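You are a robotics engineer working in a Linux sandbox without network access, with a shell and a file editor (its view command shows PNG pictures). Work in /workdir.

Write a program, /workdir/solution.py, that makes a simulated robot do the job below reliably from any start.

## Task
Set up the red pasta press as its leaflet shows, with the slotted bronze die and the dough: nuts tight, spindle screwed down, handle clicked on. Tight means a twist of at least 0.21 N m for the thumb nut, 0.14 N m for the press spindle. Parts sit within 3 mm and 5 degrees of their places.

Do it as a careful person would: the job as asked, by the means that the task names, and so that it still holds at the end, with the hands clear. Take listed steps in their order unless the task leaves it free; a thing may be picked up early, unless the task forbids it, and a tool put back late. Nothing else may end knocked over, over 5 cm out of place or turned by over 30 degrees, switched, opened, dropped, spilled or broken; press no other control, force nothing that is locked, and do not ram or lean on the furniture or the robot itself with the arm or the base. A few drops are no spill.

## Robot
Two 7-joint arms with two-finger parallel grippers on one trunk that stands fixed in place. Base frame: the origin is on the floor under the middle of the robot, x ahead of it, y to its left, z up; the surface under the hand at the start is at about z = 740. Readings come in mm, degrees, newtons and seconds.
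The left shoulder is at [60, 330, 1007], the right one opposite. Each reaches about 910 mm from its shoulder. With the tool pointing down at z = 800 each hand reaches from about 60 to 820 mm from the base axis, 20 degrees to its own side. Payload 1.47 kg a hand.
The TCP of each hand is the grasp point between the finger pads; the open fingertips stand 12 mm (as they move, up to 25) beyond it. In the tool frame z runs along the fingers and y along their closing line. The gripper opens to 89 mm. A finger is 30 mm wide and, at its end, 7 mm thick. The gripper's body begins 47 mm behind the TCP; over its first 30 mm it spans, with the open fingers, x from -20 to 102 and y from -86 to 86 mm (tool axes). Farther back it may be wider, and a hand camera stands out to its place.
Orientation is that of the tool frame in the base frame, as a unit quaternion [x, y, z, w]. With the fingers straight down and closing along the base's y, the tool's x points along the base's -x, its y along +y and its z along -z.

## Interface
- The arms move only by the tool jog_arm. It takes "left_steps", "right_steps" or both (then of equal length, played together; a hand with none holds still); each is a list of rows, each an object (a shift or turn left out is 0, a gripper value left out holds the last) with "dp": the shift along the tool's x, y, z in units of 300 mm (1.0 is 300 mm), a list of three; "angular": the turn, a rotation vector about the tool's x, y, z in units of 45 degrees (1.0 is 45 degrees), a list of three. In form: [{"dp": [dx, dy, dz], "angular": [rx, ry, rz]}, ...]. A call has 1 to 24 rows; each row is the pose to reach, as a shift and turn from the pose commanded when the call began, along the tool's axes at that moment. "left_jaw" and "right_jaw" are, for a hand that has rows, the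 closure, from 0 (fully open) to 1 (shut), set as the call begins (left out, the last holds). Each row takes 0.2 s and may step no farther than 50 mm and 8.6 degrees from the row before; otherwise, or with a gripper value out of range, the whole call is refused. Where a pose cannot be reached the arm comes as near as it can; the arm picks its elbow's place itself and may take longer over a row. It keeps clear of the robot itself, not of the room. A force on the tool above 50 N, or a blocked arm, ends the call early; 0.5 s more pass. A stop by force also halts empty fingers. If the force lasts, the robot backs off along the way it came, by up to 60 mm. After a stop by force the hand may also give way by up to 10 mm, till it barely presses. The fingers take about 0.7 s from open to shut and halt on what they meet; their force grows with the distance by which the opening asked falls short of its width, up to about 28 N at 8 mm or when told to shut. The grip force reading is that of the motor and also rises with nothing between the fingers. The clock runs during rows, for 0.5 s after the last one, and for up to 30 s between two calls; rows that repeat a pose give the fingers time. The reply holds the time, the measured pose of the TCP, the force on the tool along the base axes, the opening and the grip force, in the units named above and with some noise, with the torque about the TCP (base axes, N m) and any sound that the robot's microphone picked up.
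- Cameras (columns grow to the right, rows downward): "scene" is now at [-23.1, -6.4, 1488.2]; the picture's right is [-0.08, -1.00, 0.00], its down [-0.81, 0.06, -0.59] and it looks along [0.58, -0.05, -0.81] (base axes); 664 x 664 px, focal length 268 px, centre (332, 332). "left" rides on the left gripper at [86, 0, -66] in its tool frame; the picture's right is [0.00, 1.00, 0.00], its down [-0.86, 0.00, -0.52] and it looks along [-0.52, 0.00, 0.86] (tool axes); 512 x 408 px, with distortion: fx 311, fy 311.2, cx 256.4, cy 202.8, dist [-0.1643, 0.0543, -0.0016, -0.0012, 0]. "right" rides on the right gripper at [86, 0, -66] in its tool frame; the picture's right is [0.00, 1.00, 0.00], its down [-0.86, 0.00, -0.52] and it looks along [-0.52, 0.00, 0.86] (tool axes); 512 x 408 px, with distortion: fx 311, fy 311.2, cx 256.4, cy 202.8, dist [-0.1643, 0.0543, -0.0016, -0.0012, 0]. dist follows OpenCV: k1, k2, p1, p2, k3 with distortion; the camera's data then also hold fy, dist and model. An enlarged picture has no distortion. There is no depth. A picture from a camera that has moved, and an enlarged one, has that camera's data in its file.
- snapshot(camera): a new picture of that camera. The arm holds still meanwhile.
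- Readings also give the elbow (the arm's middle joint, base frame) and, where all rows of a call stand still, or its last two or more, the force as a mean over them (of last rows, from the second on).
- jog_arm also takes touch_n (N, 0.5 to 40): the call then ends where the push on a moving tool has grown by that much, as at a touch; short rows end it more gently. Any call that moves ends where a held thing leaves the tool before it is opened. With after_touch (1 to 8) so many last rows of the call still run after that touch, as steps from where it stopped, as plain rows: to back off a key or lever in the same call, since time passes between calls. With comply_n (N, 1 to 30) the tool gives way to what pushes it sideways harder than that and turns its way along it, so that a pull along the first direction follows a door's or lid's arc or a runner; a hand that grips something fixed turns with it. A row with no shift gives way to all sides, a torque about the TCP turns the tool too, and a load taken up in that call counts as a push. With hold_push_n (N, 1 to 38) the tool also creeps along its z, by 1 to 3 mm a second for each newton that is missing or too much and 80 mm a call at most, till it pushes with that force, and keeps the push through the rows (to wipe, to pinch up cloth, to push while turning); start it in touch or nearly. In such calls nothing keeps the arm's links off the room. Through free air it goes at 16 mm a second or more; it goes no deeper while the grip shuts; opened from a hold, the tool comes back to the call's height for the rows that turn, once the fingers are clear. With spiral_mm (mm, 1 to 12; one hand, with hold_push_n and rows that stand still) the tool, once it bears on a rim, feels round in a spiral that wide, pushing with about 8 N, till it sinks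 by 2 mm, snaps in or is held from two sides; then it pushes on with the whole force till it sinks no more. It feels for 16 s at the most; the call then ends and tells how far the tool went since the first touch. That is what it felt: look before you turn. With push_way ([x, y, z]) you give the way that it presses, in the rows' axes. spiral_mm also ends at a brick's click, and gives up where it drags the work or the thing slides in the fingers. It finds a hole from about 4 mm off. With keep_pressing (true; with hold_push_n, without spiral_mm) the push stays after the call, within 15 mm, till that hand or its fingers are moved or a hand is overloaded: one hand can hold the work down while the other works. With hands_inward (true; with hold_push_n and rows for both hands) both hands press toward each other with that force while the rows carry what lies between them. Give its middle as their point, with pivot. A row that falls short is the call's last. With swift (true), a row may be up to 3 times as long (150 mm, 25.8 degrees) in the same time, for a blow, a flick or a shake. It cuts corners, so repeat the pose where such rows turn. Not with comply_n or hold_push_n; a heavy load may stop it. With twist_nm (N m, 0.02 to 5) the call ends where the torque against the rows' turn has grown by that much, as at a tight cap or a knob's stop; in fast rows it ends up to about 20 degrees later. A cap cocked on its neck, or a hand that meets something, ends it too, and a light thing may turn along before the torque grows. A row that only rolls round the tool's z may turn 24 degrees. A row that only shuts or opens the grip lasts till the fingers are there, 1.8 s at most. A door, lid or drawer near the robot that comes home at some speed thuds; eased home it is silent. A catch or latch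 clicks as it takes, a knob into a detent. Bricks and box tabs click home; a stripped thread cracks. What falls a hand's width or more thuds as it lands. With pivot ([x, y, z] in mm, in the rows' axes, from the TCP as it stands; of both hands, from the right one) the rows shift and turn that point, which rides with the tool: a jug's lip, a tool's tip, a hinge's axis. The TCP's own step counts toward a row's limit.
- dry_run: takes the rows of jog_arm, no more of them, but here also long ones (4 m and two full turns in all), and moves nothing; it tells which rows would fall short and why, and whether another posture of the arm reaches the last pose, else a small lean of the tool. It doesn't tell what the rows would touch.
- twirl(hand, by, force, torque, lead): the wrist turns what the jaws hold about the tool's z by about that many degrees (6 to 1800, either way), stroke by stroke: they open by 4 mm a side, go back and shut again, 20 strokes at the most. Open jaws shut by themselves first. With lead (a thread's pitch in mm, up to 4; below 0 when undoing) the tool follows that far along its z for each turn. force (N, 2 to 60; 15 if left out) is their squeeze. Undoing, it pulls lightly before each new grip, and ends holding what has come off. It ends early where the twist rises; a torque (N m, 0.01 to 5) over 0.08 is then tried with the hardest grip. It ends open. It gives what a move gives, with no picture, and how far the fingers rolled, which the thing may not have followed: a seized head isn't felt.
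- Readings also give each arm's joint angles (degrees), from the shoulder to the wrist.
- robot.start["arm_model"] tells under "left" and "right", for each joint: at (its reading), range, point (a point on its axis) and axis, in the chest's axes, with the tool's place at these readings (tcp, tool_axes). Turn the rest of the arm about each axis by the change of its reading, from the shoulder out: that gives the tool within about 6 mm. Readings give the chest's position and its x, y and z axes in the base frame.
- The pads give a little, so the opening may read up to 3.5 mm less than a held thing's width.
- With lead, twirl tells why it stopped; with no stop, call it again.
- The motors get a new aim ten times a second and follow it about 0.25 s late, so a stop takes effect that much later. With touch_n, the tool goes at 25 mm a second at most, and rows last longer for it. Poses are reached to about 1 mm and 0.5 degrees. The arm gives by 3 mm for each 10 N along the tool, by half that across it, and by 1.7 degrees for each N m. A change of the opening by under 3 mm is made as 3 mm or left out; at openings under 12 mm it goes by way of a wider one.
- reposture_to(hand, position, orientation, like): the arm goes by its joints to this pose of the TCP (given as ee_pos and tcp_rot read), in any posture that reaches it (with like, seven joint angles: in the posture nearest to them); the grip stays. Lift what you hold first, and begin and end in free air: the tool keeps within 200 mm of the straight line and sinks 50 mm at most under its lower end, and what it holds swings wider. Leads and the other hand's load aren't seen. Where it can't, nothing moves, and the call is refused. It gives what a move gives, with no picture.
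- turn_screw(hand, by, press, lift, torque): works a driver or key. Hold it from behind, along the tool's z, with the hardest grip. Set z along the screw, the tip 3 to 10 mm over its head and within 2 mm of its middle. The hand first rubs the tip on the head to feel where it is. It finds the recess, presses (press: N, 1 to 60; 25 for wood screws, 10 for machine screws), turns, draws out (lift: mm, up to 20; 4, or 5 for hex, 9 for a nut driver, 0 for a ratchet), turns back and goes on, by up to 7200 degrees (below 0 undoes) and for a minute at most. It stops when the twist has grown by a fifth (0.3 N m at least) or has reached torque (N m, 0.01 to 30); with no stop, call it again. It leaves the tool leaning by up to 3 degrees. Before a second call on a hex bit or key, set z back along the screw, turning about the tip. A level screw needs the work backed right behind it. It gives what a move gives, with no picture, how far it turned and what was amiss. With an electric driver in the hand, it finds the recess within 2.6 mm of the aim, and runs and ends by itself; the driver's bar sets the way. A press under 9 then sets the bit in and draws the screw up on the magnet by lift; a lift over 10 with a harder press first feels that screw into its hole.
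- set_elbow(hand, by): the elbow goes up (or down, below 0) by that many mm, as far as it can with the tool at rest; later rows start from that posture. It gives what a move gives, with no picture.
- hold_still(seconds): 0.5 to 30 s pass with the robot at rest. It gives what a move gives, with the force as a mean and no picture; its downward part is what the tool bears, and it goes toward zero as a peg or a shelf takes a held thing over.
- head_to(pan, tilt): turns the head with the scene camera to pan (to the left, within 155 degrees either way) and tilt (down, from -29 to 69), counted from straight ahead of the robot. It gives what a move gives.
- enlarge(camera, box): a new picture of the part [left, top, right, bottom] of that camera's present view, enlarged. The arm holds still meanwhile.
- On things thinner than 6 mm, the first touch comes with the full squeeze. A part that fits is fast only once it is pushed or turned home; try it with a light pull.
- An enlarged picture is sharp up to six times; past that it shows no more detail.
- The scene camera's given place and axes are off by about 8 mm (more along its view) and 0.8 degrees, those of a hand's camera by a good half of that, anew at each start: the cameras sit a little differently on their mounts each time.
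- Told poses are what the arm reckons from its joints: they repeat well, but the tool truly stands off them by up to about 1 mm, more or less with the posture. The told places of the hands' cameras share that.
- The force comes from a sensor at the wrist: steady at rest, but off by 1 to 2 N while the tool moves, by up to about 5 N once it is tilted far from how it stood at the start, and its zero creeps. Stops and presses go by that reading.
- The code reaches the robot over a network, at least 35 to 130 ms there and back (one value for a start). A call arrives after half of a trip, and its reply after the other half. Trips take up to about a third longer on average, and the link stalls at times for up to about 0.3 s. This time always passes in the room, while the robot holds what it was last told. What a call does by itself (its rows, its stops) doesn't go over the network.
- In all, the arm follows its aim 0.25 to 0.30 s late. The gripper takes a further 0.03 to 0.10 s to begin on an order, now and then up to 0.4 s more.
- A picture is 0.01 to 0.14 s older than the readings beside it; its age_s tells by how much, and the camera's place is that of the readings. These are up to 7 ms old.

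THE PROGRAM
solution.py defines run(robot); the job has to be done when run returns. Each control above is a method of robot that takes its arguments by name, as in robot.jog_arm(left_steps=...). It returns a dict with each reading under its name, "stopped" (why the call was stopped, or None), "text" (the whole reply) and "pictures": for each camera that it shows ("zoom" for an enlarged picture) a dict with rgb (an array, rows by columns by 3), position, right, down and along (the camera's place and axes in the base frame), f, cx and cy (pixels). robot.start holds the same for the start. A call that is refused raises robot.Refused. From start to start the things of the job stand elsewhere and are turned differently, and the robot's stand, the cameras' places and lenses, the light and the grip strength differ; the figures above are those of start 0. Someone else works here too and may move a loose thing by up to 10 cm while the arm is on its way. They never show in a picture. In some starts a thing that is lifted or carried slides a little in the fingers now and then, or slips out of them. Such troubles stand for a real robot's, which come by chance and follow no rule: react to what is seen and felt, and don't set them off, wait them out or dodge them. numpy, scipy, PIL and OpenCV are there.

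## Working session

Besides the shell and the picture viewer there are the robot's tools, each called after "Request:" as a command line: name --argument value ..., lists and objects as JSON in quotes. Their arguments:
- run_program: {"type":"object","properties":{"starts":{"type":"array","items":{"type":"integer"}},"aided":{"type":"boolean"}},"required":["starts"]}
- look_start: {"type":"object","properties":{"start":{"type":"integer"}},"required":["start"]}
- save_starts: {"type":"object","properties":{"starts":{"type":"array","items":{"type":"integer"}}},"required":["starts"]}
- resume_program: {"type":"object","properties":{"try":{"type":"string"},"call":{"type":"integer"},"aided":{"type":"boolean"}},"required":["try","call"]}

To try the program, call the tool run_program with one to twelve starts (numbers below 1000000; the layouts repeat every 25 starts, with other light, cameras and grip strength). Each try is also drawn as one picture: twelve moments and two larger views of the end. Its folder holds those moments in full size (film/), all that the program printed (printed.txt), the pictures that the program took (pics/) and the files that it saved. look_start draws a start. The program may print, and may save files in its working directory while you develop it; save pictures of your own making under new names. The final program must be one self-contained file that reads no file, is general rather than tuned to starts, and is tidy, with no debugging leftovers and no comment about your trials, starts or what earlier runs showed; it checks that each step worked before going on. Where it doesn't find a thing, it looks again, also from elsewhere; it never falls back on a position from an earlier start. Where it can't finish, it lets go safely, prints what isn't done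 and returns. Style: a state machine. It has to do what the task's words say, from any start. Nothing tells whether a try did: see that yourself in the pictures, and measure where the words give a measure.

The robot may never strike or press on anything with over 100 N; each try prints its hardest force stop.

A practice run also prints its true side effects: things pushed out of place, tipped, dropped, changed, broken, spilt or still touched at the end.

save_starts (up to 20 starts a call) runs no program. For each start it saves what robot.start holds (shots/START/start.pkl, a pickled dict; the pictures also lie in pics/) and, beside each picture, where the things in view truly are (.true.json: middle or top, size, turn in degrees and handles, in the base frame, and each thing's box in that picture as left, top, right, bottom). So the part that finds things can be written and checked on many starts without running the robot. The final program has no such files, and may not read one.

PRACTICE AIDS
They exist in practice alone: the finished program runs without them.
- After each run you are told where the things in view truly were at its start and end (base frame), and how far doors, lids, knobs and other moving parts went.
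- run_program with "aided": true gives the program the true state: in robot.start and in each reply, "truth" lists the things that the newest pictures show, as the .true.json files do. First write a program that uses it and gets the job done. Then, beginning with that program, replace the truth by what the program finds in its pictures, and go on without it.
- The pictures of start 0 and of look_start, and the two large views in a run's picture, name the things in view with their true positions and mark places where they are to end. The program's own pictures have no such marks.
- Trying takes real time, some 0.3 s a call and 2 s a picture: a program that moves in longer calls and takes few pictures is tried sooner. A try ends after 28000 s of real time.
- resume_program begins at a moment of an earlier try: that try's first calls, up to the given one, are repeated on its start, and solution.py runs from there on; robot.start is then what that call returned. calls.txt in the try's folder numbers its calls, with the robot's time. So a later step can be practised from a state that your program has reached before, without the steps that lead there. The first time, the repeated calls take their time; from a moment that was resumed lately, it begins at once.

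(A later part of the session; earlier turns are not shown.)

```bash
cd /workdir/dev; cat src/20_vision.py src/30_search.py
```

```text
# ---------------------------------------------------------------- pictures

def sample(image, uv):
    """The image's values at these pixels."""
    flat = uv.reshape(len(uv), -1, 2).astype(np.float32)
    values = cv2.remap(image, flat, None, cv2.INTER_LINEAR, borderMode=cv2.BORDER_REPLICATE)
    return values.reshape(*uv.shape[:-1], -1)


class Camera:
    """What is learned about a hand camera: its colour cast, and the errors of its mount in the tool frame."""

    def __init__(self):
        self.shift, self.turn = np.zeros(3), np.zeros(3)
        self.cast = np.zeros(3, np.float32)


class View:
    """A picture of a hand camera, with the tool's pose and the fingers that stand in front of it."""

    def __init__(self, picture, camera, tool, width):
        self.rgb, self.camera, self.tool = picture['rgb'], camera, tool
        self.fingers = [s.at(tool) for s in finger_solids(width)]
        self.width = width  # dev
        axes = np.array([picture['right'], picture['down'], picture['along']]).T
        self.mount = pose(CAMERA, Rotation.from_matrix(tool[:3, :3].T @ axes).as_rotvec(degrees=True))
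        self.focal = np.array([picture['f'], picture.get('fy', picture['f'])])
        self.centre = np.array([picture['cx'], picture['cy']]) - 0.5
        self.lens = np.array(picture.get('dist', np.zeros(5)), float)
        self.size = np.array(self.rgb.shape[1::-1])
        self.blurred = {}

    @property
    def place(self):
        return self.tool @ pose(self.camera.shift, self.camera.turn) @ self.mount

    @property
    def eye(self):
        return self.place[:3, 3]

    def tones(self, blur=0.7):
        """The logarithm of the colours, so that steps don't depend on the light."""
        blur = round(blur * 2 + 0.01) / 2
        if blur not in self.blurred:
            self.blurred[blur] = np.log(cv2.GaussianBlur(self.rgb.astype(np.float32), (0, 0), blur) + 10)
        return self.blurred[blur]

    def project(self, points):
        local = moved(inv(self.place), points)
        x, y = np.moveaxis(np.clip(local[..., :2] / np.maximum(local[..., 2:], 1), -3, 3), -1, 0)
        k1, k2, p1, p2, k3 = self.lens
        r = x * x + y * y
        gain = 1 + r * (k1 + r * (k2 + r * k3))
        bent = np.stack([x * gain + 2 * p1 * x * y + p2 * (r + 2 * x * x),
                         y * gain + 2 * p2 * x * y + p1 * (r + 2 * y * y)], -1)
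        return bent * self.focal + self.centre

    def rays(self, uv):
        """The directions of these pixels in the camera's frame."""
        matrix = np.vstack([np.c_[np.diag(self.focal), self.centre], UP])
        flat = cv2.undistortPointsIter(np.reshape(uv, (-1, 1, 2)), matrix, self.lens, None, None, (3, 20, 1e-8))
        return np.c_[flat[:, 0], np.ones(len(flat))]

    def shows(self, points, solids=()):
        """Which points lie in the picture, hidden neither by the fingers nor by these solids."""
        uv = self.project(points)
        seen = np.all((uv > 3) & (uv < self.size - 4), axis=1)
        if seen.any() and self.fingers:
            seen[seen] = ~Solids(self.fingers + list(solids)).hide(points[seen], self.eye)
        return seen


class Trace:
    """The edges of a shape that one view shows, and the steps of colour across each of them."""

    def __init__(self, view, shape, T, reach, others):
        eye = view.eye
        points, tangents = shape.lines(T, eye)
        seen = view.shows(points, shape.at(T) + others)
        seen &= norm(np.cross(tangents, unit(points - eye))) > 0.25
        self.view, self.points = view, points[seen]
        if len(self.points) < 5:
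            self.points = self.points[:0]
            return
        self.uv = view.project(self.points)
        motion = np.stack([view.project(self.points + axis * 0.1) - self.uv for axis in np.eye(3)], -1) * 10
        along = unit(np.einsum('nij,nj->ni', motion, tangents[seen]))
        across = along[:, ::-1] * (-1, 1)
        self.scale = view.focal[0] / norm(self.points.mean(0) - eye)
        self.slope = np.einsum('ni,nij->nj', across, motion)
        blur = np.clip(reach * self.scale / 10, 0.7, 2.5)
        self.pitch = blur * 0.7
        half = int(max(reach * self.scale, 2.0) / self.pitch) + 2
        self.offsets = np.arange(-half, half + 1) * self.pitch
        line = self.uv[:, None] + self.offsets[:, None] * across[:, None]
        side = along[:, None] * max(1.0, 0.4 * shape.step * self.scale)
        tones = sum(sample(view.tones(blur), line + k * side) for k in (-1, 0, 1)) / 3
        step = norm(np.gradient(tones, axis=1)) / 0.7
        self.steps = step / (step + 0.08)

    def nearest_edges(self):
        """For each point, the offset in pixels of the likeliest edge and a weight for it."""
        s = self.steps
        peaks = (s[:, 1:-1] >= s[:, :-2]) & (s[:, 1:-1] > s[:, 2:])
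        merit = peaks * s[:, 1:-1] * np.exp(-(self.offsets[1:-1] / self.offsets[-1]) ** 2)
        rows, k = np.arange(len(s)), merit.argmax(1) + 1
        before, peak, after = s[rows, k - 1], s[rows, k], s[rows, k + 1]
        fraction = 0.5 * (before - after) / np.minimum(before - 2 * peak + after, -1e-6)
        found = peaks[rows, k - 1]
        return found * (self.offsets[k] + fraction * self.pitch), found * peak ** 2

    def support(self, shifts):
        """The summed edge strength, above the usual, that each shift of the shape would meet."""
        k = np.rint(shifts @ self.slope.T / self.pitch).astype(int) + len(self.offsets) // 2
        contrast = self.steps - self.steps.mean(1, keepdims=True)
        return contrast[np.arange(len(contrast)), np.clip(k, 0, len(self.offsets) - 1)].sum(-1)


def traces(views, shape, T, reach, others):
    every = (Trace(view, shape, T, reach, others) for view in views)
    return [trace for trace in every if len(trace.points)]


def levers(trace, frame):
    """How the trace's edges move for a shift and a turn along the axes of frame."""
    axes, arms = frame[:3, :3], trace.points - frame[:3, 3]
    return np.c_[trace.slope @ axes, np.cross(arms, trace.slope) @ axes * np.pi / 180]


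def robust_step(slopes, offsets, weights, widths, doubt, so_far):
    """The change of the unknowns that best explains the offsets, within their doubt."""
    doubt = np.maximum(doubt, 1e-4)
    step = np.zeros(len(doubt))
    for _ in range(4):
        w = weights / (1 + ((offsets - slopes @ step) / widths) ** 2) / widths ** 2 * 0.3
        step = np.linalg.solve(slopes.T @ (slopes * w[:, None]) + np.diag(doubt ** -2.0),
                               slopes.T @ (w * offsets) - so_far / doubt ** 2)
    return step


def fit(views, shape, T, doubt, others=(), axes=np.eye(4), reach=4.0):
    """Moves a shape onto its edges in the views. doubt: three shifts and three turns, along axes."""
    others, doubt = list(others), np.array(doubt, float)
    frame = axes.copy()
    found = traces(views, shape, T, reach, others)
    grid = [np.linspace(-reach, reach, 21) if d >= 1.5 else [0.0] for d in doubt[:3]]
    shifts = np.array(list(itertools.product(*grid))) @ frame[:3, :3].T
    if found:
        T = pose(shifts[np.argmax(sum(trace.support(shifts) for trace in found))]) @ T
    total = np.zeros(6)
    for reach in (min(reach, 3.0), 2.0, 1.2, 1.0):
        found = traces(views, shape, T, reach, others)
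        if not found:
            break
        frame[:3, 3] = moved(T, shape.middle)
        offsets, weights = np.hstack([trace.nearest_edges() for trace in found])
        widths = np.concatenate([np.full(len(t.points), t.offsets[-1] / 4) for t in found])
        step = robust_step(np.vstack([levers(t, frame) for t in found]), offsets, weights, widths, doubt, total)
        total += step
        T = frame @ pose(step[:3], step[3:]) @ inv(frame) @ T
    return T


def edge_score(views, shape, T, others=()):
    """How much stronger the edges are on the shape's outlines than beside them."""
    found = traces(views, shape, T, 6.0, list(others))
    count = sum(len(trace.points) for trace in found)
    return sum(trace.support(np.zeros(3)) for trace in found) / (count + 20)


def matched_rays(views):
    """For pairs of views, the rays to the features that both show."""
    sift = cv2.SIFT_create(contrastThreshold=0.015, enable_precise_upscale=True)
    features = []
    for view in views:
        keys, marks = sift.detectAndCompute(cv2.cvtColor(view.rgb, cv2.COLOR_RGB2GRAY), None)
        rays = view.rays(np.array([key.pt for key in keys]))
        free = view.shows(moved(view.place, 300 * rays))
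        features.append((view, rays[free], marks[free]))
    pairs = []
    for (one, rays_a, marks_a), (two, rays_b, marks_b) in itertools.combinations(features, 2):
        hits = [(best.queryIdx, best.trainIdx) for best, second in cv2.BFMatcher().knnMatch(marks_a, marks_b, k=2)
                if best.distance < 0.75 * second.distance]
        if len(hits) >= 5:
            a, b = np.transpose(hits)
            pairs.append((one, two, rays_a[a], rays_b[b]))
    return pairs


def crossings(pairs):
    """By how many pixels the matched rays miss each other, and where they come nearest."""
    misses, points = [], []
    for one, two, a, b in pairs:
        a, b, base = a @ one.place[:3, :3].T, b @ two.place[:3, :3].T, two.eye - one.eye
        normal = np.cross(a, b)
        misses.append(one.focal[0] * (normal @ base) / np.hypot(norm(np.cross(base, a)), norm(np.cross(base, b))))
        depth = np.sum(np.cross(base, b) * normal, 1) / (norm(normal) ** 2 + 1e-9)
        points.append(one.eye + a * depth[:, None])
    return np.concatenate(misses), np.vstack(points)


MOUNT_DOUBT = 0.5


def calibrate_by_fingers(camera, views):
    """Finds the shift of a camera's mount. In the mean of its views only its own fingers stay sharp."""
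    view = copy.copy(views[0])
    view.rgb, view.fingers, view.blurred = np.mean([v.rgb for v in views], axis=0), [], {}
    outline, doubt = FingerOutline(), (9, 9, 9, 0.5, 0.5, 0.5)
    fits = [fit([view], outline, view.tool @ pose(start), doubt, axes=view.tool, reach=6.0)
            for start in [(0, 0, 0), *itertools.product((-6, 6), repeat=3)]]
    best = max(fits, key=lambda T: edge_score([view], outline, T))
    log('  fingers', edge_score([view], outline, best))  # dev
    camera.shift = camera.shift + (inv(best) @ view.tool)[:3, 3]


def calibrate_by_features(cameras, views):
    """Finds the turns of the cameras' mounts from the features in the views, and gives their places."""
    pairs = matched_rays(views)

    def misses(turns):
        for camera, turn in zip(cameras, turns.reshape(-1, 3)):
            camera.turn = turn
        return np.r_[crossings(pairs)[0], 0.3 * turns / MOUNT_DOUBT]

    turns = np.zeros(3 * len(cameras))
    for width in (4.0, 1.0, 0.5):
        turns = least_squares(misses, turns, loss='cauchy', f_scale=width).x
    misses(turns)
    gaps, points = crossings(pairs)
    return points[np.abs(gaps) < 0.5]


def calibrate_by_shapes(cameras, views, things):
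    """Refines the turns of the mounts together with the poses of things, a list of [shape, pose]."""
    first = 3 * len(cameras)
    doubt = np.r_[np.full(first, MOUNT_DOUBT), np.tile((5, 5, 0, 0, 0, 3), len(things))]
    for reach in (3.0, 2.0, 2.0):
        rows, edges = [], []
        for k, (shape, T) in enumerate(things):
            others = [s for j, (other, place) in enumerate(things) if j != k for s in other.at(place)]
            for trace in traces(views, shape, T, reach, others):
                row = np.zeros((len(trace.points), len(doubt)))
                row[:, 3 * cameras.index(trace.view.camera):][:, :3] = -levers(trace, trace.view.tool)[:, 3:]
                row[:, first + 6 * k:][:, :6] = levers(trace, pose(T[:3, 3]))
                rows.append(row)
                edges.append((*trace.nearest_edges(), np.full(len(row), trace.offsets[-1] / 4)))
        so_far = np.r_[np.concatenate([camera.turn for camera in cameras]), np.zeros(6 * len(things))]
        step = robust_step(np.vstack(rows), *np.hstack(edges), doubt, so_far)
        for camera, change in zip(cameras, step[:first].reshape(-1, 3)):
            camera.turn = camera.turn + change
        for thing, change in zip(things, step[first:].reshape(-1, 6)):
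            thing[1] = pose(change[:3]) @ about(thing[1][:3, 3], change[3:]) @ thing[1]


# ---------------------------------------------------------------- finding things

# Mean and spread of log red/green, log blue/green and log red, relative to the wooden top.
COLOURS = {
    'red': ((0.95, 0.27, -0.2), (0.35, 0.25, 0.7)),
    'bronze': ((0.12, -0.75, 0.15), (0.2, 0.28, 0.5)),
    'yellow': ((-0.2, -0.18, 0.42), (0.11, 0.19, 0.45)),
    'pine': ((-0.07, -0.14, 0.3), (0.09, 0.14, 0.35)),
    'steel': ((-0.32, 0.4, 0.2), (0.14, 0.15, 0.7)),
    'white': ((-0.3, 0.35, 0.55), (0.12, 0.15, 0.35)),
    'black': ((-0.2, 0.33, -1.3), (0.17, 0.2, 0.55)),
    'brown': ((0.08, 0.15, -0.8), (0.2, 0.2, 0.45)),
}


def likeness(tones, colour):
    """How well these tones fit a colour, from 0 to 1."""
    mean, doubt = np.float32(COLOURS[colour])
    features = tones @ np.float32([[1, 0, 1], [-1, -1, 0], [0, 1, 0]])
    return np.exp(-0.5 * np.sum(((features - mean) / doubt) ** 2, -1))


def colour_score(views, shape, T, others=()):
    """How well the colours inside the shape's outline fit it, from 0 to 1."""
    known = np.isin(shape.colours, list(COLOURS))
    points, colours = moved(T, shape.skin[known]), shape.colours[known]
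    total, count = 0.0, 5
    for view in views:
        seen = view.shows(points, shape.at(T) + list(others))
        for colour in set(colours[seen]):
            uv = view.project(points[seen & (colours == colour)])
            total += likeness(sample(view.tones(), uv) - view.camera.cast, colour).sum()
            count += len(uv)
    return total / count


def match(views, shape, T, others=()):
    """How well the views agree with the shape at this pose."""
    return edge_score(views, shape, T, others) * min(1.0, colour_score(views, shape, T, others) / 0.15)


class Atlas:
    """The views laid over each other on level planes. What is at a plane's height comes out sharp."""

    CELL, LEVEL, COARSE = 2.0, 3.0, 5

    def __init__(self, views, solids=(), low=(280, -440), high=(860, 440)):
        self.views, self.solids, self.low = views, list(solids), np.array(low, float)
        self.knots = np.int32(np.subtract(high, low) / self.CELL / self.COARSE)
        self.size = self.knots * self.COARSE
        self.levels = {}

    def places(self):
        return self.low + self.CELL * np.moveaxis(np.indices(self.size), 0, -1)

    def level(self, z):
        """Maps of the edges' directions, of their strength and of each colour, at height z."""
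        z = TABLE + self.LEVEL * round((z - TABLE) / self.LEVEL)
        if z not in self.levels:
            cells = (np.indices(self.knots).reshape(2, -1).T + 0.5) * self.COARSE - 0.5
            knots = np.c_[self.low + self.CELL * cells, np.full(len(cells), z)]
            total, count = 0.0, 0.5
            for view in self.views:
                coarse = np.c_[view.project(knots), view.shows(knots, self.solids)].reshape(*self.knots, 3)
                fine = cv2.resize(coarse.astype(np.float32), self.size[::-1].tolist())
                tones = sample(view.tones(1.0), fine[..., :2]) - view.camera.cast
                dx, dy = (cv2.Sobel(tones, -1, *order, scale=1 / 8) for order in ((0, 1), (1, 0)))
                xx, yy, xy = (cv2.transform(a * b, np.ones((1, 3))) for a, b in ((dx, dx), (dy, dy), (dx, dy)))
                edges = np.dstack([xx - yy, 2 * xy, xx + yy]) / (xx + yy + 0.01)[..., None]
                weight = fine[..., 2:] ** 2
                total, count = total + weight * np.dstack([edges, tones]), count + weight
            mean = total / count
            maps = {colour: likeness(total[..., 3:] / (count - 0.499), colour) for colour in COLOURS}
            self.levels[z] = {'cos': mean[..., 0].copy(), 'sin': mean[..., 1].copy(), 'busy': mean[..., 2], **maps}
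        return self.levels[z]

    def scores(self, shape, T):
        """For each cell, how well the shape fits if T is shifted there."""
        eye = T[:3, 3] + 1000 * UP
        points, tangents = shape.lines(T, eye)
        body = Solids(shape.at(T))
        level = np.flatnonzero(~body.hide(points, eye) & (np.abs(tangents[:, 2]) < 0.5))
        level = level[::1 + len(level) // 80]
        angles = 2 * np.arctan2(tangents[level, 1], tangents[level, 0])
        terms = [(p, name, -w / len(level)) for name, weights in (('cos', np.cos(angles)), ('sin', np.sin(angles)))
                 for p, w in zip(points[level], weights) if abs(w) > 0.2]
        skin = moved(T, shape.skin)
        top = np.flatnonzero(~body.hide(skin, eye) & np.isin(shape.colours, list(COLOURS)))
        top = top[::1 + len(top) // 25]
        terms += [(skin[k], shape.colours[k], 0.5 / len(top)) for k in top]
        pad = 60
        total = np.zeros(self.size + 2 * pad, np.float32)
        for point, name, weight in terms:
            i, j = pad - np.rint(point[:2] / self.CELL).astype(int)
            total[i:i + self.size[0], j:j + self.size[1]] += np.float32(weight) * self.level(point[2])[name]
        return total[pad:-pad, pad:-pad]

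    def candidates(self, shape, tilt, floor, allowed, count):
        """The likeliest poses of the shape, resting at this tilt on a floor, in the allowed cells."""
        rest = shape.resting(tilt)
        span = 360 if tilt % 180 else 360 / shape.folds if shape.folds else 1
        step = np.degrees(4.0 / norm(moved(rest, shape.points)[:, :2]).max())
        poses = [raised(floor) @ spun(yaw) @ rest for yaw in spread(0, span, step)]
        best, which = np.full(self.size, -1.0), np.zeros(self.size, int)
        for k, T in enumerate(poses):
            score = self.scores(shape, T)
            which[score > best] = k
            best = np.maximum(best, score)
        best[~allowed] = -1
        peaks = np.argwhere((best == maximum_filter(best, 9)) & allowed)
        peaks = sorted(peaks, key=lambda cell: -best[tuple(cell)])[:count]
        return [pose((*(self.low + self.CELL * cell), 0)) @ poses[which[tuple(cell)]] for cell in peaks]
```

```bash
cd /workdir/dev; cat src/40_arm.py src/45_table.py src/50_plan.py; cat hooks.py build.py ed.py lg.sh rec.py dv.py
```

```text
# ---------------------------------------------------------------- the arms

DOWN = pose(turn=(0, 180, 0))


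def tool_pose(coords):
    """The tool's pose from its position, its lean about x and y, and its yaw."""
    return pose(coords[:3], (*coords[3:5], 0)) @ spun(coords[5]) @ DOWN


def gap(A, B):
    """The distance and the angle between two poses."""
    return norm(A[:3, 3] - B[:3, 3]), norm(turn_of(inv(A) @ B))


class Arm:
    """One arm with its gripper and camera."""

    UPPER, FORE, WRIST, OFFSET = 297.7, 351.2, 247.0, 76.0
    SPAN, THICK = 644.0, 62.0
    AT_EASE = [0, -28, 0, 117, 0, 92, 0]

    def __init__(self, robot, side):
        self.robot, self.side, self.sign = robot, side, 1 if side == 'left' else -1
        self.shoulder = np.add(robot.start['chest position'], (60, 330 * self.sign, 0))
        self.camera = Camera()
        self.heard = ''
        self.note(robot.start)
        self.aim = self.tcp

    def note(self, reply):
        turn = Rotation.from_quat(reply[self.side + '_tcp_rot']).as_rotvec(degrees=True)
        self.tcp = pose(reply[self.side + '_ee_pos'], turn)
        self.width = reply[self.side + '_gripper_width']
        self.grips_something = reply[self.side + '_finger_force'] > 1 and self.width > 5
        self.force = np.array(reply[self.side + '_force'])
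        self.joints = reply[self.side + '_joint angles']
        self.torque = np.array(reply[self.side + '_torque'])  # dev
        self.heard += ''.join(line for line in reply['text'].splitlines() if line.startswith('heard'))
        self.reply = reply  # dev

    def forearm(self, T):
        """For a tool pose: the wrist joint's place, seen from the shoulder, and the forearm's direction."""
        z = T[:3, 2]
        line = T[:3, 3] - self.WRIST * z - self.shoulder
        line = line - self.OFFSET * unit(line - (line @ z) * z)
        span = norm(line)
        droop = np.arccos(min(1.0, (span ** 2 + self.FORE ** 2 - self.UPPER ** 2) / (2 * span * self.FORE)))
        slope = np.arcsin(line[2] / span) - droop
        return line, np.append(unit(line[:2]) * np.cos(slope), np.sin(slope))

    def posture(self, T):
        """For a tool pose: the reach to spare, the wrist's roll, and its bend down from the forearm."""
        line, way = self.forearm(T)
        bend = np.degrees(np.arcsin(way[2]) - np.arcsin(T[2, 2].clip(-1, 1)))
        return self.SPAN - norm(line), heading(-way @ T[:3, :2]) % 360, bend

    def clearance(self, T, points, obstacles, enough=15.0):
        """How far these points of the tool, its wrist and the forearm keep from the obstacles."""
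        line, way = self.forearm(T)
        bones = np.vstack([moved(T, np.outer((-195, -225, -255), UP)),
                           self.shoulder + line - np.outer((0, 50, 100, 150, 200), way)])
        return min(obstacles.clearance(moved(T, points), enough),
                   obstacles.clearance(bones, enough + self.THICK) - self.THICK)

    def reaches(self, T):
        spare, roll, bend = self.posture(T)
        return spare >= 0 and 22 < roll < 338 and bend > 10

    def within_reach(self, T):
        """T, leaned away from the shoulder as far as the reach demands."""
        outward = unit(np.cross(T[:3, 3] - self.shoulder, UP))
        for _ in range(12):
            spare = self.posture(T)[0]
            if spare >= 0:
                break
            T = about(T[:3, 3], outward * (0.1 - spare / 4.5)) @ T
        return T

    def coords(self, T):
        """Position, lean and yaw of T, the yaw counted on without a jump inside the wrist's range."""
        lean = swing(-UP, T[:3, 2])
        yaw = heading(-(pose(turn=-lean) @ T)[:3, 0])
        rough = heading(T[:3, 3] - self.shoulder) + self.posture(T)[1]
        return np.r_[T[:3, 3], lean[:2], rough + (yaw - rough + 180) % 360 - 180]

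    def play(self, poses, opening=None, **options):
        """Runs the tool through the poses. Tells whether a touch or a twist ended the move."""
        if opening is not None:
            options[self.side + '_jaw'] = float(np.clip(1 - opening / OPEN, 0, 1))
        poses = list(poses) + [poses[-1]] * 2
        while poses:
            part, poses = poses[:20], poses[20:]
            steps = [inv(self.aim) @ T for T in part]
            rows = [{'dp': (S[:3, 3] / 300).tolist(), 'angular': (turn_of(S) / 45).tolist()} for S in steps]
            reply = self.robot.jog_arm(**{self.side + '_steps': rows}, **options)
            self.note(reply)
            stop, self.aim = reply['stopped'] or '', self.tcp
            if 'asked' in stop:
                return True
            if 'left the tool' in stop and self.grips_something:
                log('   false alarm', self.width)  # dev
                poses = part[1 + np.argmin([sum(gap(self.tcp, T)) for T in part]):] + poses
            elif stop or 'short by' in reply['text']:
                log('   text:', [l for l in reply['text'].splitlines() if not l.startswith(('left_', 'right_', 'chest', 'head '))], self.joints)  # dev
                raise Trouble(stop or 'the arm fell short')
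            elif poses:
                self.aim = part[-1]
        return False

    def straight(self, goal, step=12.0, **options):
        """Moves along a line, by at most step mm a row."""
        distance, angle = gap(self.aim, goal)
        start, end = self.coords(self.aim), self.coords(goal)
        shares = np.linspace(0, 1, int(max(distance / step, angle / min(step / 2, 7.0))) + 2)[1:]
        return self.play([tool_pose(start + share * (end - start)) for share in shares], **options)

    def settle_on(self, goal):
        """Takes out what is left between the tool and a goal close by."""
        for _ in range(3):
            distance, angle = gap(self.tcp, goal)
            if distance < 0.25 and angle < 0.25:
                break
            self.straight(goal, 5.0)

    def set_jaws(self, opening):
        self.play([self.aim] * 2, opening)

    def is_twisted(self):
        """Whether the elbow has wandered far to one side."""
        return abs(self.joints[2]) > 35

    def untwist(self):
        turn = Rotation.from_matrix(self.tcp[:3, :3]).as_quat()
        self.note(self.robot.reposture_to(hand=self.side, position=self.tcp[:3, 3].tolist(),
                                          orientation=turn.tolist(), like=self.AT_EASE))
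        self.aim = self.tcp

    def view(self, picture):
        return View(picture, self.camera, self.tcp, self.width)

    def look(self):
        return self.view(self.robot.snapshot(camera=self.side)['pictures'][self.side])

    def look_closer(self, wide, points, margin=8.0):
        """An enlarged view of the part of the wide view that holds these points."""
        uv = wide.project(points)
        border = margin * wide.focal[0] / norm(points.mean(0) - wide.eye)
        low = np.clip(uv.min(0) - border, 0, wide.size - 60)
        high = np.clip(uv.max(0) + border, low + 60, wide.size)
        reply = self.robot.enlarge(camera=self.side, box=np.r_[low, high].astype(int).tolist())
        return self.view(reply['pictures']['zoom'])


# ---------------------------------------------------------------- the table

SHAPES = {'press': PRESS, 'block': BLOCK, 'spare die': SPARE_DIE, 'die': DIE, 'bridge': BRIDGE,
          'piston': PISTON, 'handle': HANDLE, 'first nut': NUT, 'second nut': NUT, 'dough': DOUGH,
          'barrel': BARREL, 'spindle': SPINDLE}
# The heights at which a thing can rest, and how many places are tried on each.
FLOORS = ((TABLE, 16), (TABLE + 26, 5), (TABLE + 11.5, 3), (TABLE + 74, 3))
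RESTING = (3, 3, 0, 0, 0, 3)
LEANING = (3, 3, 3, 6, 6, 4)
LIKELY, SURE = 0.07, 0.12


class Table:
    """What is known about the things on the table."""

    def __init__(self):
        self.things = {}
        self.fixed = [box((100, 1200), (-900, 900), (TABLE - 200, TABLE))]
        self.atlas = self.clutter = None

    def solids(self, *without):
        return [s for name, T in self.things.items() if name not in without for s in SHAPES[name].at(T)]

    def obstacles(self, *without):
        return Solids(self.fixed + self.solids(*without))

    def learn(self, cameras, views):
        """From a first survey: the cameras' errors, the press, and the leaflets behind it."""
        for camera in cameras:
            calibrate_by_fingers(camera, [view for view in views if view.camera is camera])
        points = calibrate_by_features(cameras, views)
        top = np.mgrid[330:600:15, -120:220:15, TABLE:TABLE + 1].reshape(3, -1).T
        for camera in cameras:
            camera.cast = np.median(np.vstack([sample(view.tones(), view.project(top))[view.shows(top)]
                                               for view in views if view.camera is camera]), axis=0)
        self.find('press', Atlas(views))
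        if 'press' not in self.things:
            raise Trouble('the press is not to be seen')
        self.fixed[1:] = backdrop(points[(points[:, 0] > self.things['press'][0, 3] + 60)
                                         & (points[:, 2] > TABLE + 30) & (norm(points) < 1800)])

    def refine(self, cameras, views):
        """Corrects the cameras' errors on the things that were found."""
        names = [name for name in self.things if SHAPES[name] is not SPINDLE]
        things = [[SHAPES[name], self.things[name]] for name in names]
        calibrate_by_shapes(cameras, views, things)
        self.things.update({name: T for name, (_, T) in zip(names, things)})

    def with_things(self, **things):
        """The table as it will be once these things have these poses."""
        future = copy.copy(self)
        future.things = {**self.things, **things}
        return future

    def take_stock(self, views, keep):
        """Finds everything anew, except the things to keep."""
        self.things = {name: self.things[name] for name in keep}
        self.atlas = Atlas(views, self.solids())
        for name in SHAPES:
            if name not in keep:
                self.find(name, self.atlas)
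        busy = np.maximum(self.atlas.level(TABLE)['busy'], self.atlas.level(TABLE + 15)['busy']) > 0.5
        busy &= self.distance_map(TABLE + 10, Solids(self.solids())) >= 15
        self.clutter = distance_transform_edt(~binary_opening(busy, np.ones((7, 7)))) * Atlas.CELL

    def distance_map(self, z, solids, enough=15.0, atlas=None):
        places = (atlas or self.atlas).places()
        points = np.c_[places.reshape(-1, 2), np.full(places[..., 0].size, z)]
        return solids.distances(points, enough).reshape(places.shape[:2])

    def find(self, name, atlas):
        """Looks for a thing in every way that it can rest, on the table and on other things."""
        shape, views, others, obstacles = SHAPES[name], atlas.views, self.solids(), self.obstacles()
        hits = [(0.0, None)]
        for tilt, (floor, count) in itertools.product(shape.rests + shape.propped, FLOORS):
            allowed = ((self.distance_map(floor - 3, obstacles, 1, atlas) < 0)
                       & (self.distance_map(floor + 8, obstacles, 6, atlas) >= 6))
            for k, T in enumerate(atlas.candidates(shape, tilt, floor, allowed, count) if allowed.any() else ()):
                T = fit(views, shape, T, RESTING, others)
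                if obstacles.clearance(moved(T, shape.hull)) > -13:
                    hits = sorted(hits + [(match(views, shape, T, others), T)], key=lambda hit: -hit[0])
                if k >= 2 and hits[0][0] > SURE:
                    break
            if hits[0][0] > SURE:
                break
        best, found = hits[0]
        for _, T in [hit for hit in hits if hit[0] > best / 3][:3]:
            T = fit(views, shape, fit(views, shape, T, LEANING, others), LEANING, others)
            score = match(views, shape, T, others)
            if score > 1.4 * best and obstacles.clearance(moved(T, shape.hull)) > -3:
                best, found = score, T
        if best > LIKELY:
            self.things[name] = found
        log('  found', name, best, *(() if found is None else (moved(found, shape.middle), found[:3, 2])), hits[0][0])  # dev

    def from_clutter(self, points):
        """How far the low ones of these points keep from things of unknown shape."""
        cells = np.rint((points[points[:, 2] < TABLE + 40, :2] - self.atlas.low) / Atlas.CELL).astype(int)
        return self.clutter[tuple(np.clip(cells, 0, self.atlas.size - 1).T)].min(initial=99.0)

    def free_spot(self, name):
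        """The roomiest place on the table that both hands reach with ease."""
        places = self.atlas.places()
        room = np.minimum(self.clutter, self.distance_map(TABLE + 10, Solids(self.solids(name)), 110))
        room = np.minimum(room, 110) - 0.05 * norm(places - (450, 0))
        room[(np.abs(places - (440, 0)) > (90, 150)).any(-1)] = -99
        return np.append(places.reshape(-1, 2)[room.argmax()], TABLE)


def backdrop(points):
    """A slab behind the plane that most of these points lie on, if there is one."""
    if len(points) < 30:
        return []
    trios = points[np.random.default_rng(0).integers(len(points), size=(300, 3))]
    normals = unit(np.cross(trios[:, 1] - trios[:, 0], trios[:, 2] - trios[:, 0]))
    close = np.abs(np.einsum('tni,ti->tn', points - trios[:, :1], normals)) < 4
    inliers = points[close[np.argmax(close.sum(1) * (np.abs(normals[:, 0]) > 0.5))]]
    normal = np.linalg.svd(inliers - inliers.mean(0), full_matrices=False)[2][2]
    face = pose(inliers.mean(0), swing((1, 0, 0), normal * np.sign(normal[0])))
    return [box((0, 200), (-800, 800), (-200, 240)).at(face)]


# ---------------------------------------------------------------- planning

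Hold = collections.namedtuple('Hold', 'cost part opening')
Transfer = collections.namedtuple('Transfer', 'cost arm grip pick place')
BACK = 45.0
MOST_LEAN = 50.0


def lean_of(T):
    return np.degrees(np.arccos(np.clip(-T[..., 2, 2], -1, 1)))


def tilt_of(T):
    return 180 - lean_of(T)


def stroke_room(arm, part, grip, most=300):
    """How far the arm can turn a part clockwise from this pose."""
    for angle in range(10, most + 1, 10):
        if not arm.reaches(part @ spun(-angle) @ grip.tool):
            return angle - 10
    return most


class Station:
    """A place where a part is taken or left. It rates the ways of holding the part there.

    rise: how far the part has to go straight up. turn: the clockwise turn that is wanted there.
    """

    def __init__(self, table, name, poses, rise=20.0, turn=0):
        self.table, self.poses, self.rise, self.turn = table, np.array(poses), rise, turn
        self.obstacles = table.obstacles(name)
        self.known = {}

    def least_cost(self, grip):
        lean = lean_of(self.poses @ grip.tool).min()
        return lean / 15 if lean < MOST_LEAN else np.inf

    def best(self, arm, grip):
        """The best hold with this arm and grip; its cost is infinite if there is none."""
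        key = arm.side, grip.tool.tobytes()
            best = Hold(np.inf, None, None)
            for cost, k in sorted((self.ease(arm, grip, part), k) for k, part in enumerate(self.poses)):
                for play, extra in ((16, 0.0), (7, 0.8)):
                    if cost + extra < best.cost:
                        opening = min(grip.width + play, OPEN)
                        total = cost + extra + self.tightness(arm, self.poses[k] @ grip.tool, grip.width, opening)
                        best = Hold(total, self.poses[k], opening) if total < best.cost else best
            self.known[key] = best

    def ease(self, arm, grip, part):
        """The cost of the arm's posture."""
        tool = part @ grip.tool
        top = raised(self.rise) @ tool
        if lean_of(tool) > MOST_LEAN or not (arm.reaches(tool) and arm.reaches(top)):
            return np.inf
        spare, roll, _ = arm.posture(top)
        cost = lean_of(tool) / 15 + max(0, 12 - spare) / 8
        if self.turn:
            room = stroke_room(arm, part, grip, self.turn)
            return cost + 3 * (1 - room / self.turn) if room >= 40 else np.inf
        return cost + abs(roll - 180) / 300

    def tightness(self, arm, tool, width, opening):
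        """The cost of what stands near the hand as it comes, shuts and goes."""
        shut, wide = hand_points(round(width)), hand_points(round(opening))
        if min(arm.clearance(tool, points, self.obstacles, 2) for points in (shut, wide)) < 1.2:
            return np.inf
        way = [(arm.within_reach(tool @ raised(-back)), wide) for back in (10, 25, BACK)]
        way += [(arm.within_reach(raised(up) @ tool), shut) for up in (12, 30, 60)]
        room = min(arm.clearance(T, points, self.obstacles, 10) for T, points in way)
        if room < 2:
            return np.inf
        return (10 - room) / 2 + max(0, 8 - self.table.from_clutter(moved(tool, wide))) / 4


def plan_transfer(arms, choices, stations, limit=60.0):
    """The cheapest arm and grip that do at all these stations, with their holds, or None."""
    best = None
    for grip, arm in itertools.product(choices, arms):
        costs, holds = [station.least_cost(grip) for station in stations], []
        for k, station in enumerate(stations):
            if grip.cost + sum(costs) < limit:
                holds.append(station.best(arm, grip))
                costs[k] = holds[k].cost
        if grip.cost + sum(costs) < limit:
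            limit = grip.cost + sum(costs)
            best = Transfer(limit, arm, grip, holds[0], holds[-1])
    return best


def cheapest(transfers):
    return min(filter(None, transfers), key=lambda transfer: transfer.cost, default=None)


def source(table, name):
    """The station where a part lies now."""
    return Station(table, name, SHAPES[name].alike(table.things[name]))


def stopovers(table, name, tilts):
    """Stations for laying a part down on a free spot, at these tilts and in every direction."""
    shape, spot = SHAPES[name], pose(table.free_spot(name))
    return [Station(table, name, shape.alike(spot @ spun(yaw) @ shape.resting(tilt))) for tilt in tilts
            for yaw in range(0, 360 if tilt % 180 else 180 if shape.folds else 1, 30)]


def headroom(T, points):
    """How far these points of the tool are above whatever may have been put on the table unseen."""
    return moved(T, points)[:, 2].min() - TABLE - 100


def sweep(arm, start, goal, points, obstacles):
    """Rows from start to goal, shorter where it is tight, and the least clearance on the way."""
    first, last = arm.coords(start), arm.coords(goal)
    length = max(norm((last - first)[:3]), 6 * norm((last - first)[3:]), 1e-3)
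    share, rows, rooms = 0.0, [start], [arm.clearance(start, points, obstacles, 35)]
    while share < 1:
        step = np.clip(1.2 * min(rooms[-1], headroom(rows[-1], points) + 20), 6, 42) / length
        for _ in range(8):
            T = arm.within_reach(tool_pose(first + min(1.0, share + step) * (last - first)))
            if gap(rows[-1], T)[1] < 7.5:
                break
            step *= 0.7
        share += step
        rows.append(T)
        rooms.append(arm.clearance(T, points, obstacles, 35))
    return rows, min(rooms)


def plan_route(arm, goal, points, obstacles):
    """Rows that go up, across and down to the goal, no higher than needed to pass well clear."""
    start, routes = arm.aim, []
    far = max(norm((goal - start)[:2, 3]), 2 * gap(start, goal)[1]) > 30
    lowest = max(T[2, 3] - far * min(0, headroom(T, points)) for T in (start, goal))
    for height in np.arange(lowest, max(lowest + 1, 1150), 25):
        over_start, over_goal = (arm.within_reach(raised(height - T[2, 3]) @ T) for T in (start, goal))
        routes.append((*sweep(arm, over_start, over_goal, points, obstacles), over_start, over_goal))
        if routes[-1][1] >= 25:
            break
    across, room, over_start, over_goal = max(routes, key=lambda route: route[1])
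    up, room_up = sweep(arm, start, over_start, points, obstacles)
    down, room_down = sweep(arm, over_goal, goal, points, obstacles)
    if min(room, room_up, room_down) < min(0.0, arm.clearance(start, points, obstacles) - 2):
        log('   route', room, room_up, room_down)  # dev
        raise Trouble('there is no clear way')
    return (up[1:] if over_start[2, 3] > start[2, 3] + 1 else []) + across + down[1:]


import pickle, zlib, traceback
MOST_TROUBLES = 5
REC, _fit = [], fit
def _sol(ss): return [(s.place, s.half, s.colour, s.is_round, s.bore) for s in ss]
def fit(views, shape, T, doubt, others=(), axes=np.eye(4), reach=4.0):
    out = _fit(views, shape, T, doubt, others, axes, reach)
    if len(views) <= 3 and shape in SHAPES.values():
        REC.append(dict(state=traceback.extract_stack()[-2].name.replace('tried', 'measure_grip'), name=[k for k, v in SHAPES.items() if v is shape][0], T=T, out=out,
            doubt=doubt, others=_sol(others), axes=axes, reach=reach, t=ROBOT.t,
            views=[(zlib.crc32(np.ascontiguousarray(v.rgb).tobytes()), np.r_[v.camera.shift, v.camera.turn], v.camera.cast, v.tool, v.width) for v in views]))
    return out
class Spy:
    def __init__(self, robot): self.robot, self.start, self.Refused, self.n, self.t = robot, robot.start, robot.Refused, 0, 0
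    def __getattr__(self, name):
        def call(**k):
            self.n += 1; r = getattr(self.robot, name)(**k); self.t = r.get('t', self.t); return r
        return call
_out = open('log.txt', 'w')
def log(*a):
    _out.write(' '.join(str(np.round(np.asarray(x, float), 2).tolist() if isinstance(x, (np.ndarray, float, np.floating)) else x) for x in a) + ('' if str(a[0]).startswith(' ') else f'  [call {ROBOT.n}]') + '\n'); _out.flush()
_print = print
def print(*a): log('  !!', *a); _print('%.0f' % ROBOT.t, *a)
def run(robot):
    global ROBOT
    ROBOT = Spy(robot)
    try: Job(ROBOT).run()
    except Exception: log('  !! CRASH', traceback.format_exc()); _print('CRASH (see log.txt)')
    finally: pickle.dump(REC, open('rec.pkl', 'wb'))
import glob,sys
s=''.join(open(f).read() for f in sorted(glob.glob('/workdir/dev/src/*.py')))
if 'final' in sys.argv: s=''.join(l for l in s.splitlines(True) if not l.rstrip().endswith('# dev'))
for a in sys.argv[1:]:
    if a.endswith('.py'): s+='\n\n'+open(a).read()
open('/workdir/solution.py','w').write(s); print(len(s.splitlines()),'lines')
def sub(f,a,b,n=1):
    f=f if '/' in f or f.endswith('.py') else [x for x in __import__('glob').glob('/workdir/dev/src/*.py') if f in x.split('/')[-1]][0]
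    s=open(f).read(); assert s.count(a)>=1,(f,a); open(f,'w').write(s.replace(a,b) if n==0 else s.replace(a,b,n))
def between(f,a,b,new):
    f=[x for x in __import__('glob').glob('/workdir/dev/src/*.py') if f in x.split('/')[-1]][0]
    s=open(f).read(); i=s.index(a); j=s.index(b,i) if b else len(s); open(f,'w').write(s[:i]+new+s[j:])
#!/bin/bash
f=$(find /workdir/runs/$1 -name log.txt | head -1); grep -v '^  found' $f | sed 's/\.0\([], ]\)/\1/g; s/, /,/g' | cut -c1-${2:-190}
from dv import *
import zlib,functools
def solids(l): return [Solid(*x) for x in l]
@functools.lru_cache(None)
def pics(run):
    out={}
    for f in sorted(glob.glob(f'/workdir/runs/{run}/pics/*.png')):
        out[zlib.crc32(np.array(Image.open(f).convert('RGB')).tobytes())]=f
    return out
def records(run,state=None,name=None,first=True):
    R=pickle.load(open(f'/workdir/runs/{run}/rec.pkl','rb')); out=[]; seen=set()
    for r in R:
        if (state and r['state'] not in state.split(',')) or (name and r['name'] not in name.split(',')): continue
        k=(r['views'][0][0],r['state'],r['name'])
        if first and k in seen: continue
        seen.add(k); r['run']=run; out.append(r)
    return out
def views(r):
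    vs=[]
    for h,e,c,f,*w in r['views']:
        C=cam(e); C.cast=c; p=data.load(pics(r['run'])[h])
        if w: v=View(p,C,f,w[0])
        else: v=mk(p,C,base=vs[0] if vs else None); v.fingers=solids(f)
        v.file=pics(r['run'])[h]; vs.append(v)
    return vs
def draw(r,T=None,k=-1,S=1,gain=1.0,label=''):
    v=views(r)[k]; im=np.ascontiguousarray(overlay(v,[(SHAPES[r['name']],r['out'] if T is None else T)],S,gain,solids(r['others'])))
    cv2.putText(im,f"{r['run'][4:]} {r['state'][:7]} {r['t']:.0f} {label}",(4,16),0,.55,(0,255,255),1,cv2.LINE_AA); return im
import glob,sys,time,pickle
sys.path.insert(0,'/workdir/dev')
for f in sorted(glob.glob('/workdir/dev/src/*.py')): exec(compile(open(f).read(),f,'exec'))
import data
from PIL import Image
np.set_printoptions(precision=2, suppress=True, linewidth=200)
MOUNT=np.eye(4); MOUNT[:3,:3]=np.array([[0,1,0],[-.8561,0,-.5168],[-.5168,0,.8561]]).T; MOUNT[:3,3]=(86,0,-66)
def mk(pic,cam,w=88.9,base=None):
    if base is not None: return View(pic,cam,base.tool,w)
    ax=np.array([pic['right'],pic['down'],pic['along']]).T
    return View(pic,cam,pose(pic['position'],Rotation.from_matrix(ax).as_rotvec(degrees=True))@inv(MOUNT),w)
def cam(e):
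    c=Camera(); c.shift,c.turn=np.array(e[:3],float),np.array(e[3:],float); return c
def oldcam(e):
    E=MOUNT@pose(e[:3],e[3:])@inv(MOUNT); return cam(np.r_[E[:3,3],turn_of(E)])
def overlay(v,items,S=2,gain=1.3,others=(),crop=None,rot=False):
    im=cv2.resize(np.clip(255*(v.rgb/255.*gain)**.7,0,255).astype(np.uint8),None,fx=S,fy=S,interpolation=cv2.INTER_CUBIC)
    for sh,T in items:
        t=Trace(v,sh,T,2,list(others))
        if len(t.points):
            for u in (t.uv+.5)*S-.5: cv2.circle(im,(int(round(u[0]*8)),int(round(u[1]*8))),7,(0,255,0),-1,cv2.LINE_AA,3)
    if crop is not None:
        u=(v.project(crop[0])*S).astype(int); h=crop[1]; im=np.pad(im,((h,h),(h,h),(0,0))); u=np.clip(u,0,np.array(im.shape[1::-1])-2*h); im=im[u[1]:u[1]+2*h,u[0]:u[0]+2*h]
    return im[::-1,::-1] if rot else im
def sheet(ims,cols,out='/tmp/m.png'):
    h=max(i.shape[0] for i in ims); w=max(i.shape[1] for i in ims)
    W=np.zeros((h*((len(ims)+cols-1)//cols),w*cols,3),np.uint8)
    for k,i in enumerate(ims): W[(k//cols)*h:(k//cols)*h+i.shape[0],(k%cols)*w:(k%cols)*w+i.shape[1]]=i
    Image.fromarray(W).save(out)
def P(run,n): return data.load(glob.glob(f'/workdir/runs/{run}/pics/{n:03d}_*.png')[0])
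def scene(s):
    e,th,pts=pickle.load(open('/workdir/dev/cal.pkl','rb'))[s]; S=data.survey(s); C={k:oldcam(e[k]) for k in S}
    vs=[mk(p,C[k]) for k in S for p in S[k]]; G=np.mgrid[330:760:15,-150:250:15].reshape(2,-1).T; G=np.c_[G,np.full(len(G),740.)]
    for c in C.values(): c.cast=np.median(np.vstack([sample(v.tones(),v.project(G[v.shows(G)])) for v in vs if v.camera is c]),0)
    return C,vs,[[globals()[n],T] for n,T in th],pts
```

```bash
cd /workdir/dev; ls /workdir/runs | tail; ./lg.sh 024_start2 170 | tail -n 75
```

```text
019_start1
019_start2
019_start4
019_start5
019_start7
020_start0
021_start5
022_start5
024_start2
024_start3
   in hand 0.35 0.35 [-0.42,-0.1,-0] [-0.01,-0.3,-0] w 26.9 [0.5,0,-0.8]
   seat (-2.4,0) [-0.02,0.27]
   touch 5.75 [-0.7,0.5,0.5]
   in hand 0.35 0.35 [0.47,0.03,0] [-0,0.13,-0] w 26.9 [0.4,0.2,-1]
   seat (1.5,1.5) [0.27,0.13]
   touch 5.89 [0.1,-0.1,0.8]
   in hand 0.35 0.35 [-0.22,0.07,0] [-0.01,-0.08,-0] w 26.9 [0.6,-0.1,-0.7]
   seat (-1.5,-1.5) [-0.02,0.15]
   touch 5.67 [-0.8,-0.3,0.5]
   in hand 0.36 0.36 [-0.1,-0.05,0] [-0.01,-0.06,-0] w 26.9 [0.7,0,-1.3]
   seat (1.5,-1.5) [0.27,0.26]
   touch 5.86 [0.5,-1.7,1.2]
   in hand 0.35 0.35 [-0.04,-0.13,0] [0,-0.03,0] w 26.9 [0.5,-0.2,-0.8]
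   seat (-1.5,1.5) [0.18,0.43]
   touch 4.76 [0.3,0.5,0.6]
  !! second nut: it does not go in
1121.3 recover second nut  [call 637]
1126.5 survey second nut  [call 640]
   untwist left [-68.5,-41.1,36.7,116,23.5,98,-35.3]
  in press 0 [1.81,-1.24,6.32] [0.05,0,1]
1196.7 make_room second nut  [call 674]
1196.7 choose second nut  [call 674]
   plan second nut left seat cost 2.46 3.57 0.77 w 28 44 44 [710,130,773,-0,8,181] [639,32,969,8,-1,80]
1196.7 fetch second nut  [call 674]
   look 0.27 [2.96,-0.48,-0] [-0,-0,-0]
   grasp 4.13 w 16.8 27.9 [1.8,-0.1,2.8]
  !! second nut: the fingers did not shut on it
1248.4 recover second nut  [call 685]
1251.3 survey second nut  [call 687]
  in press 0 [0.12,-2.69,-5.26] [-0.04,0.02,1]
1316.2 make_room second nut  [call 719]
1316.2 choose second nut  [call 719]
   plan second nut left seat cost 3.56 3.59 0.75 w 28 44 44 [709,129,771,-0,8,181] [642,38,967,-5,6,220]
1316.2 fetch second nut  [call 719]
   untwist right [107.6,42.3,-141.5,115.1,25.3,99.5,-37.7]
   look 0.26 [3.36,0.88,-0] [-0,-0,-0]
   grasp 1.3 w 27.7 27.6 [1.6,0.4,2.5]
1370.5 seat second nut  [call 729]
   in hand 0.22 0.27 [-2.88,-0.93,3.4] [0.03,-1.34,-0] w 27.7 [0.5,-0.1,-0.5]
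1377.5 rethink second nut  [call 733]
1377.5 seat second nut  [call 733]
   in hand 0.28 0.28 [-0.08,0.2,0] [0.02,-0.09,-0] w 27.7 [0.8,-0.3,-0.3]
   seat (0,0) [0.61,-0.58]
   touch -3.47 [-0.6,-0.1,0]
   guided 3.13 0.31
   in hand 0.28 0.28 [0.03,-0.16,0] [0.04,0.03,-0] w 27.7 [0.7,-0.1,-0.7]
   seat (1.2,0) [0.39,-0.52]
   touch -2.53 [1,0.9,0.8]
   guided 4.79 0.87
1410 fasten second nut  [call 756]
1410 screw second nut  [call 756]
   screw left 0.26 2.15 300 [639,34,956,-0,-0,300]
   grasp 2.99 w 17.9 27.9 [2.3,0.7,3.3]
  !! second nut: the fingers did not shut on it
1424.8 recover second nut  [call 762]
1427.8 survey second nut  [call 764]
  in press 0.19 [-0.06,0.69,-3.8] [0.01,-0.03,1]
1494.3 make_room second nut  [call 796]
1494.3 choose second nut  [call 796]
   plan second nut left seat cost 1.53 0.74 0.77 w 28 44 44 [642,38,958,-5,6,230] [639,32,969,8,-1,80]
1494.3 fetch second nut  [call 796]
   look 0.21 [0.4,-0.76,0] [-0,0,0.34]
   grasp 0.92 w 28.1 27.9 [0.6,-0.2,0.2]
1536 seat second nut  [call 804]
   in hand 0.22 0.24 [0.83,0.32,-1.76] [-0.04,-2.37,0] w 28.1 [0.8,0.2,-0.4]
   seat (0,0) [0.22,0.44]
   touch -2.3 [0.5,-1.1,-0.4]
   guided 2.91 -2.95
1561.2 fasten second nut  [call 819]
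1561.2 screw second nut  [call 819]
   screw left 0.83 1.07 270 [640,33,960,8,-0,270]
   grasp 1.06 w 17.6 27.5 [2.5,0.8,1]
  !! second nut: the fingers did not shut on it
1582.7 give_up second nut  [call 827]
  !! Not done: second nut,spindle,handle
```

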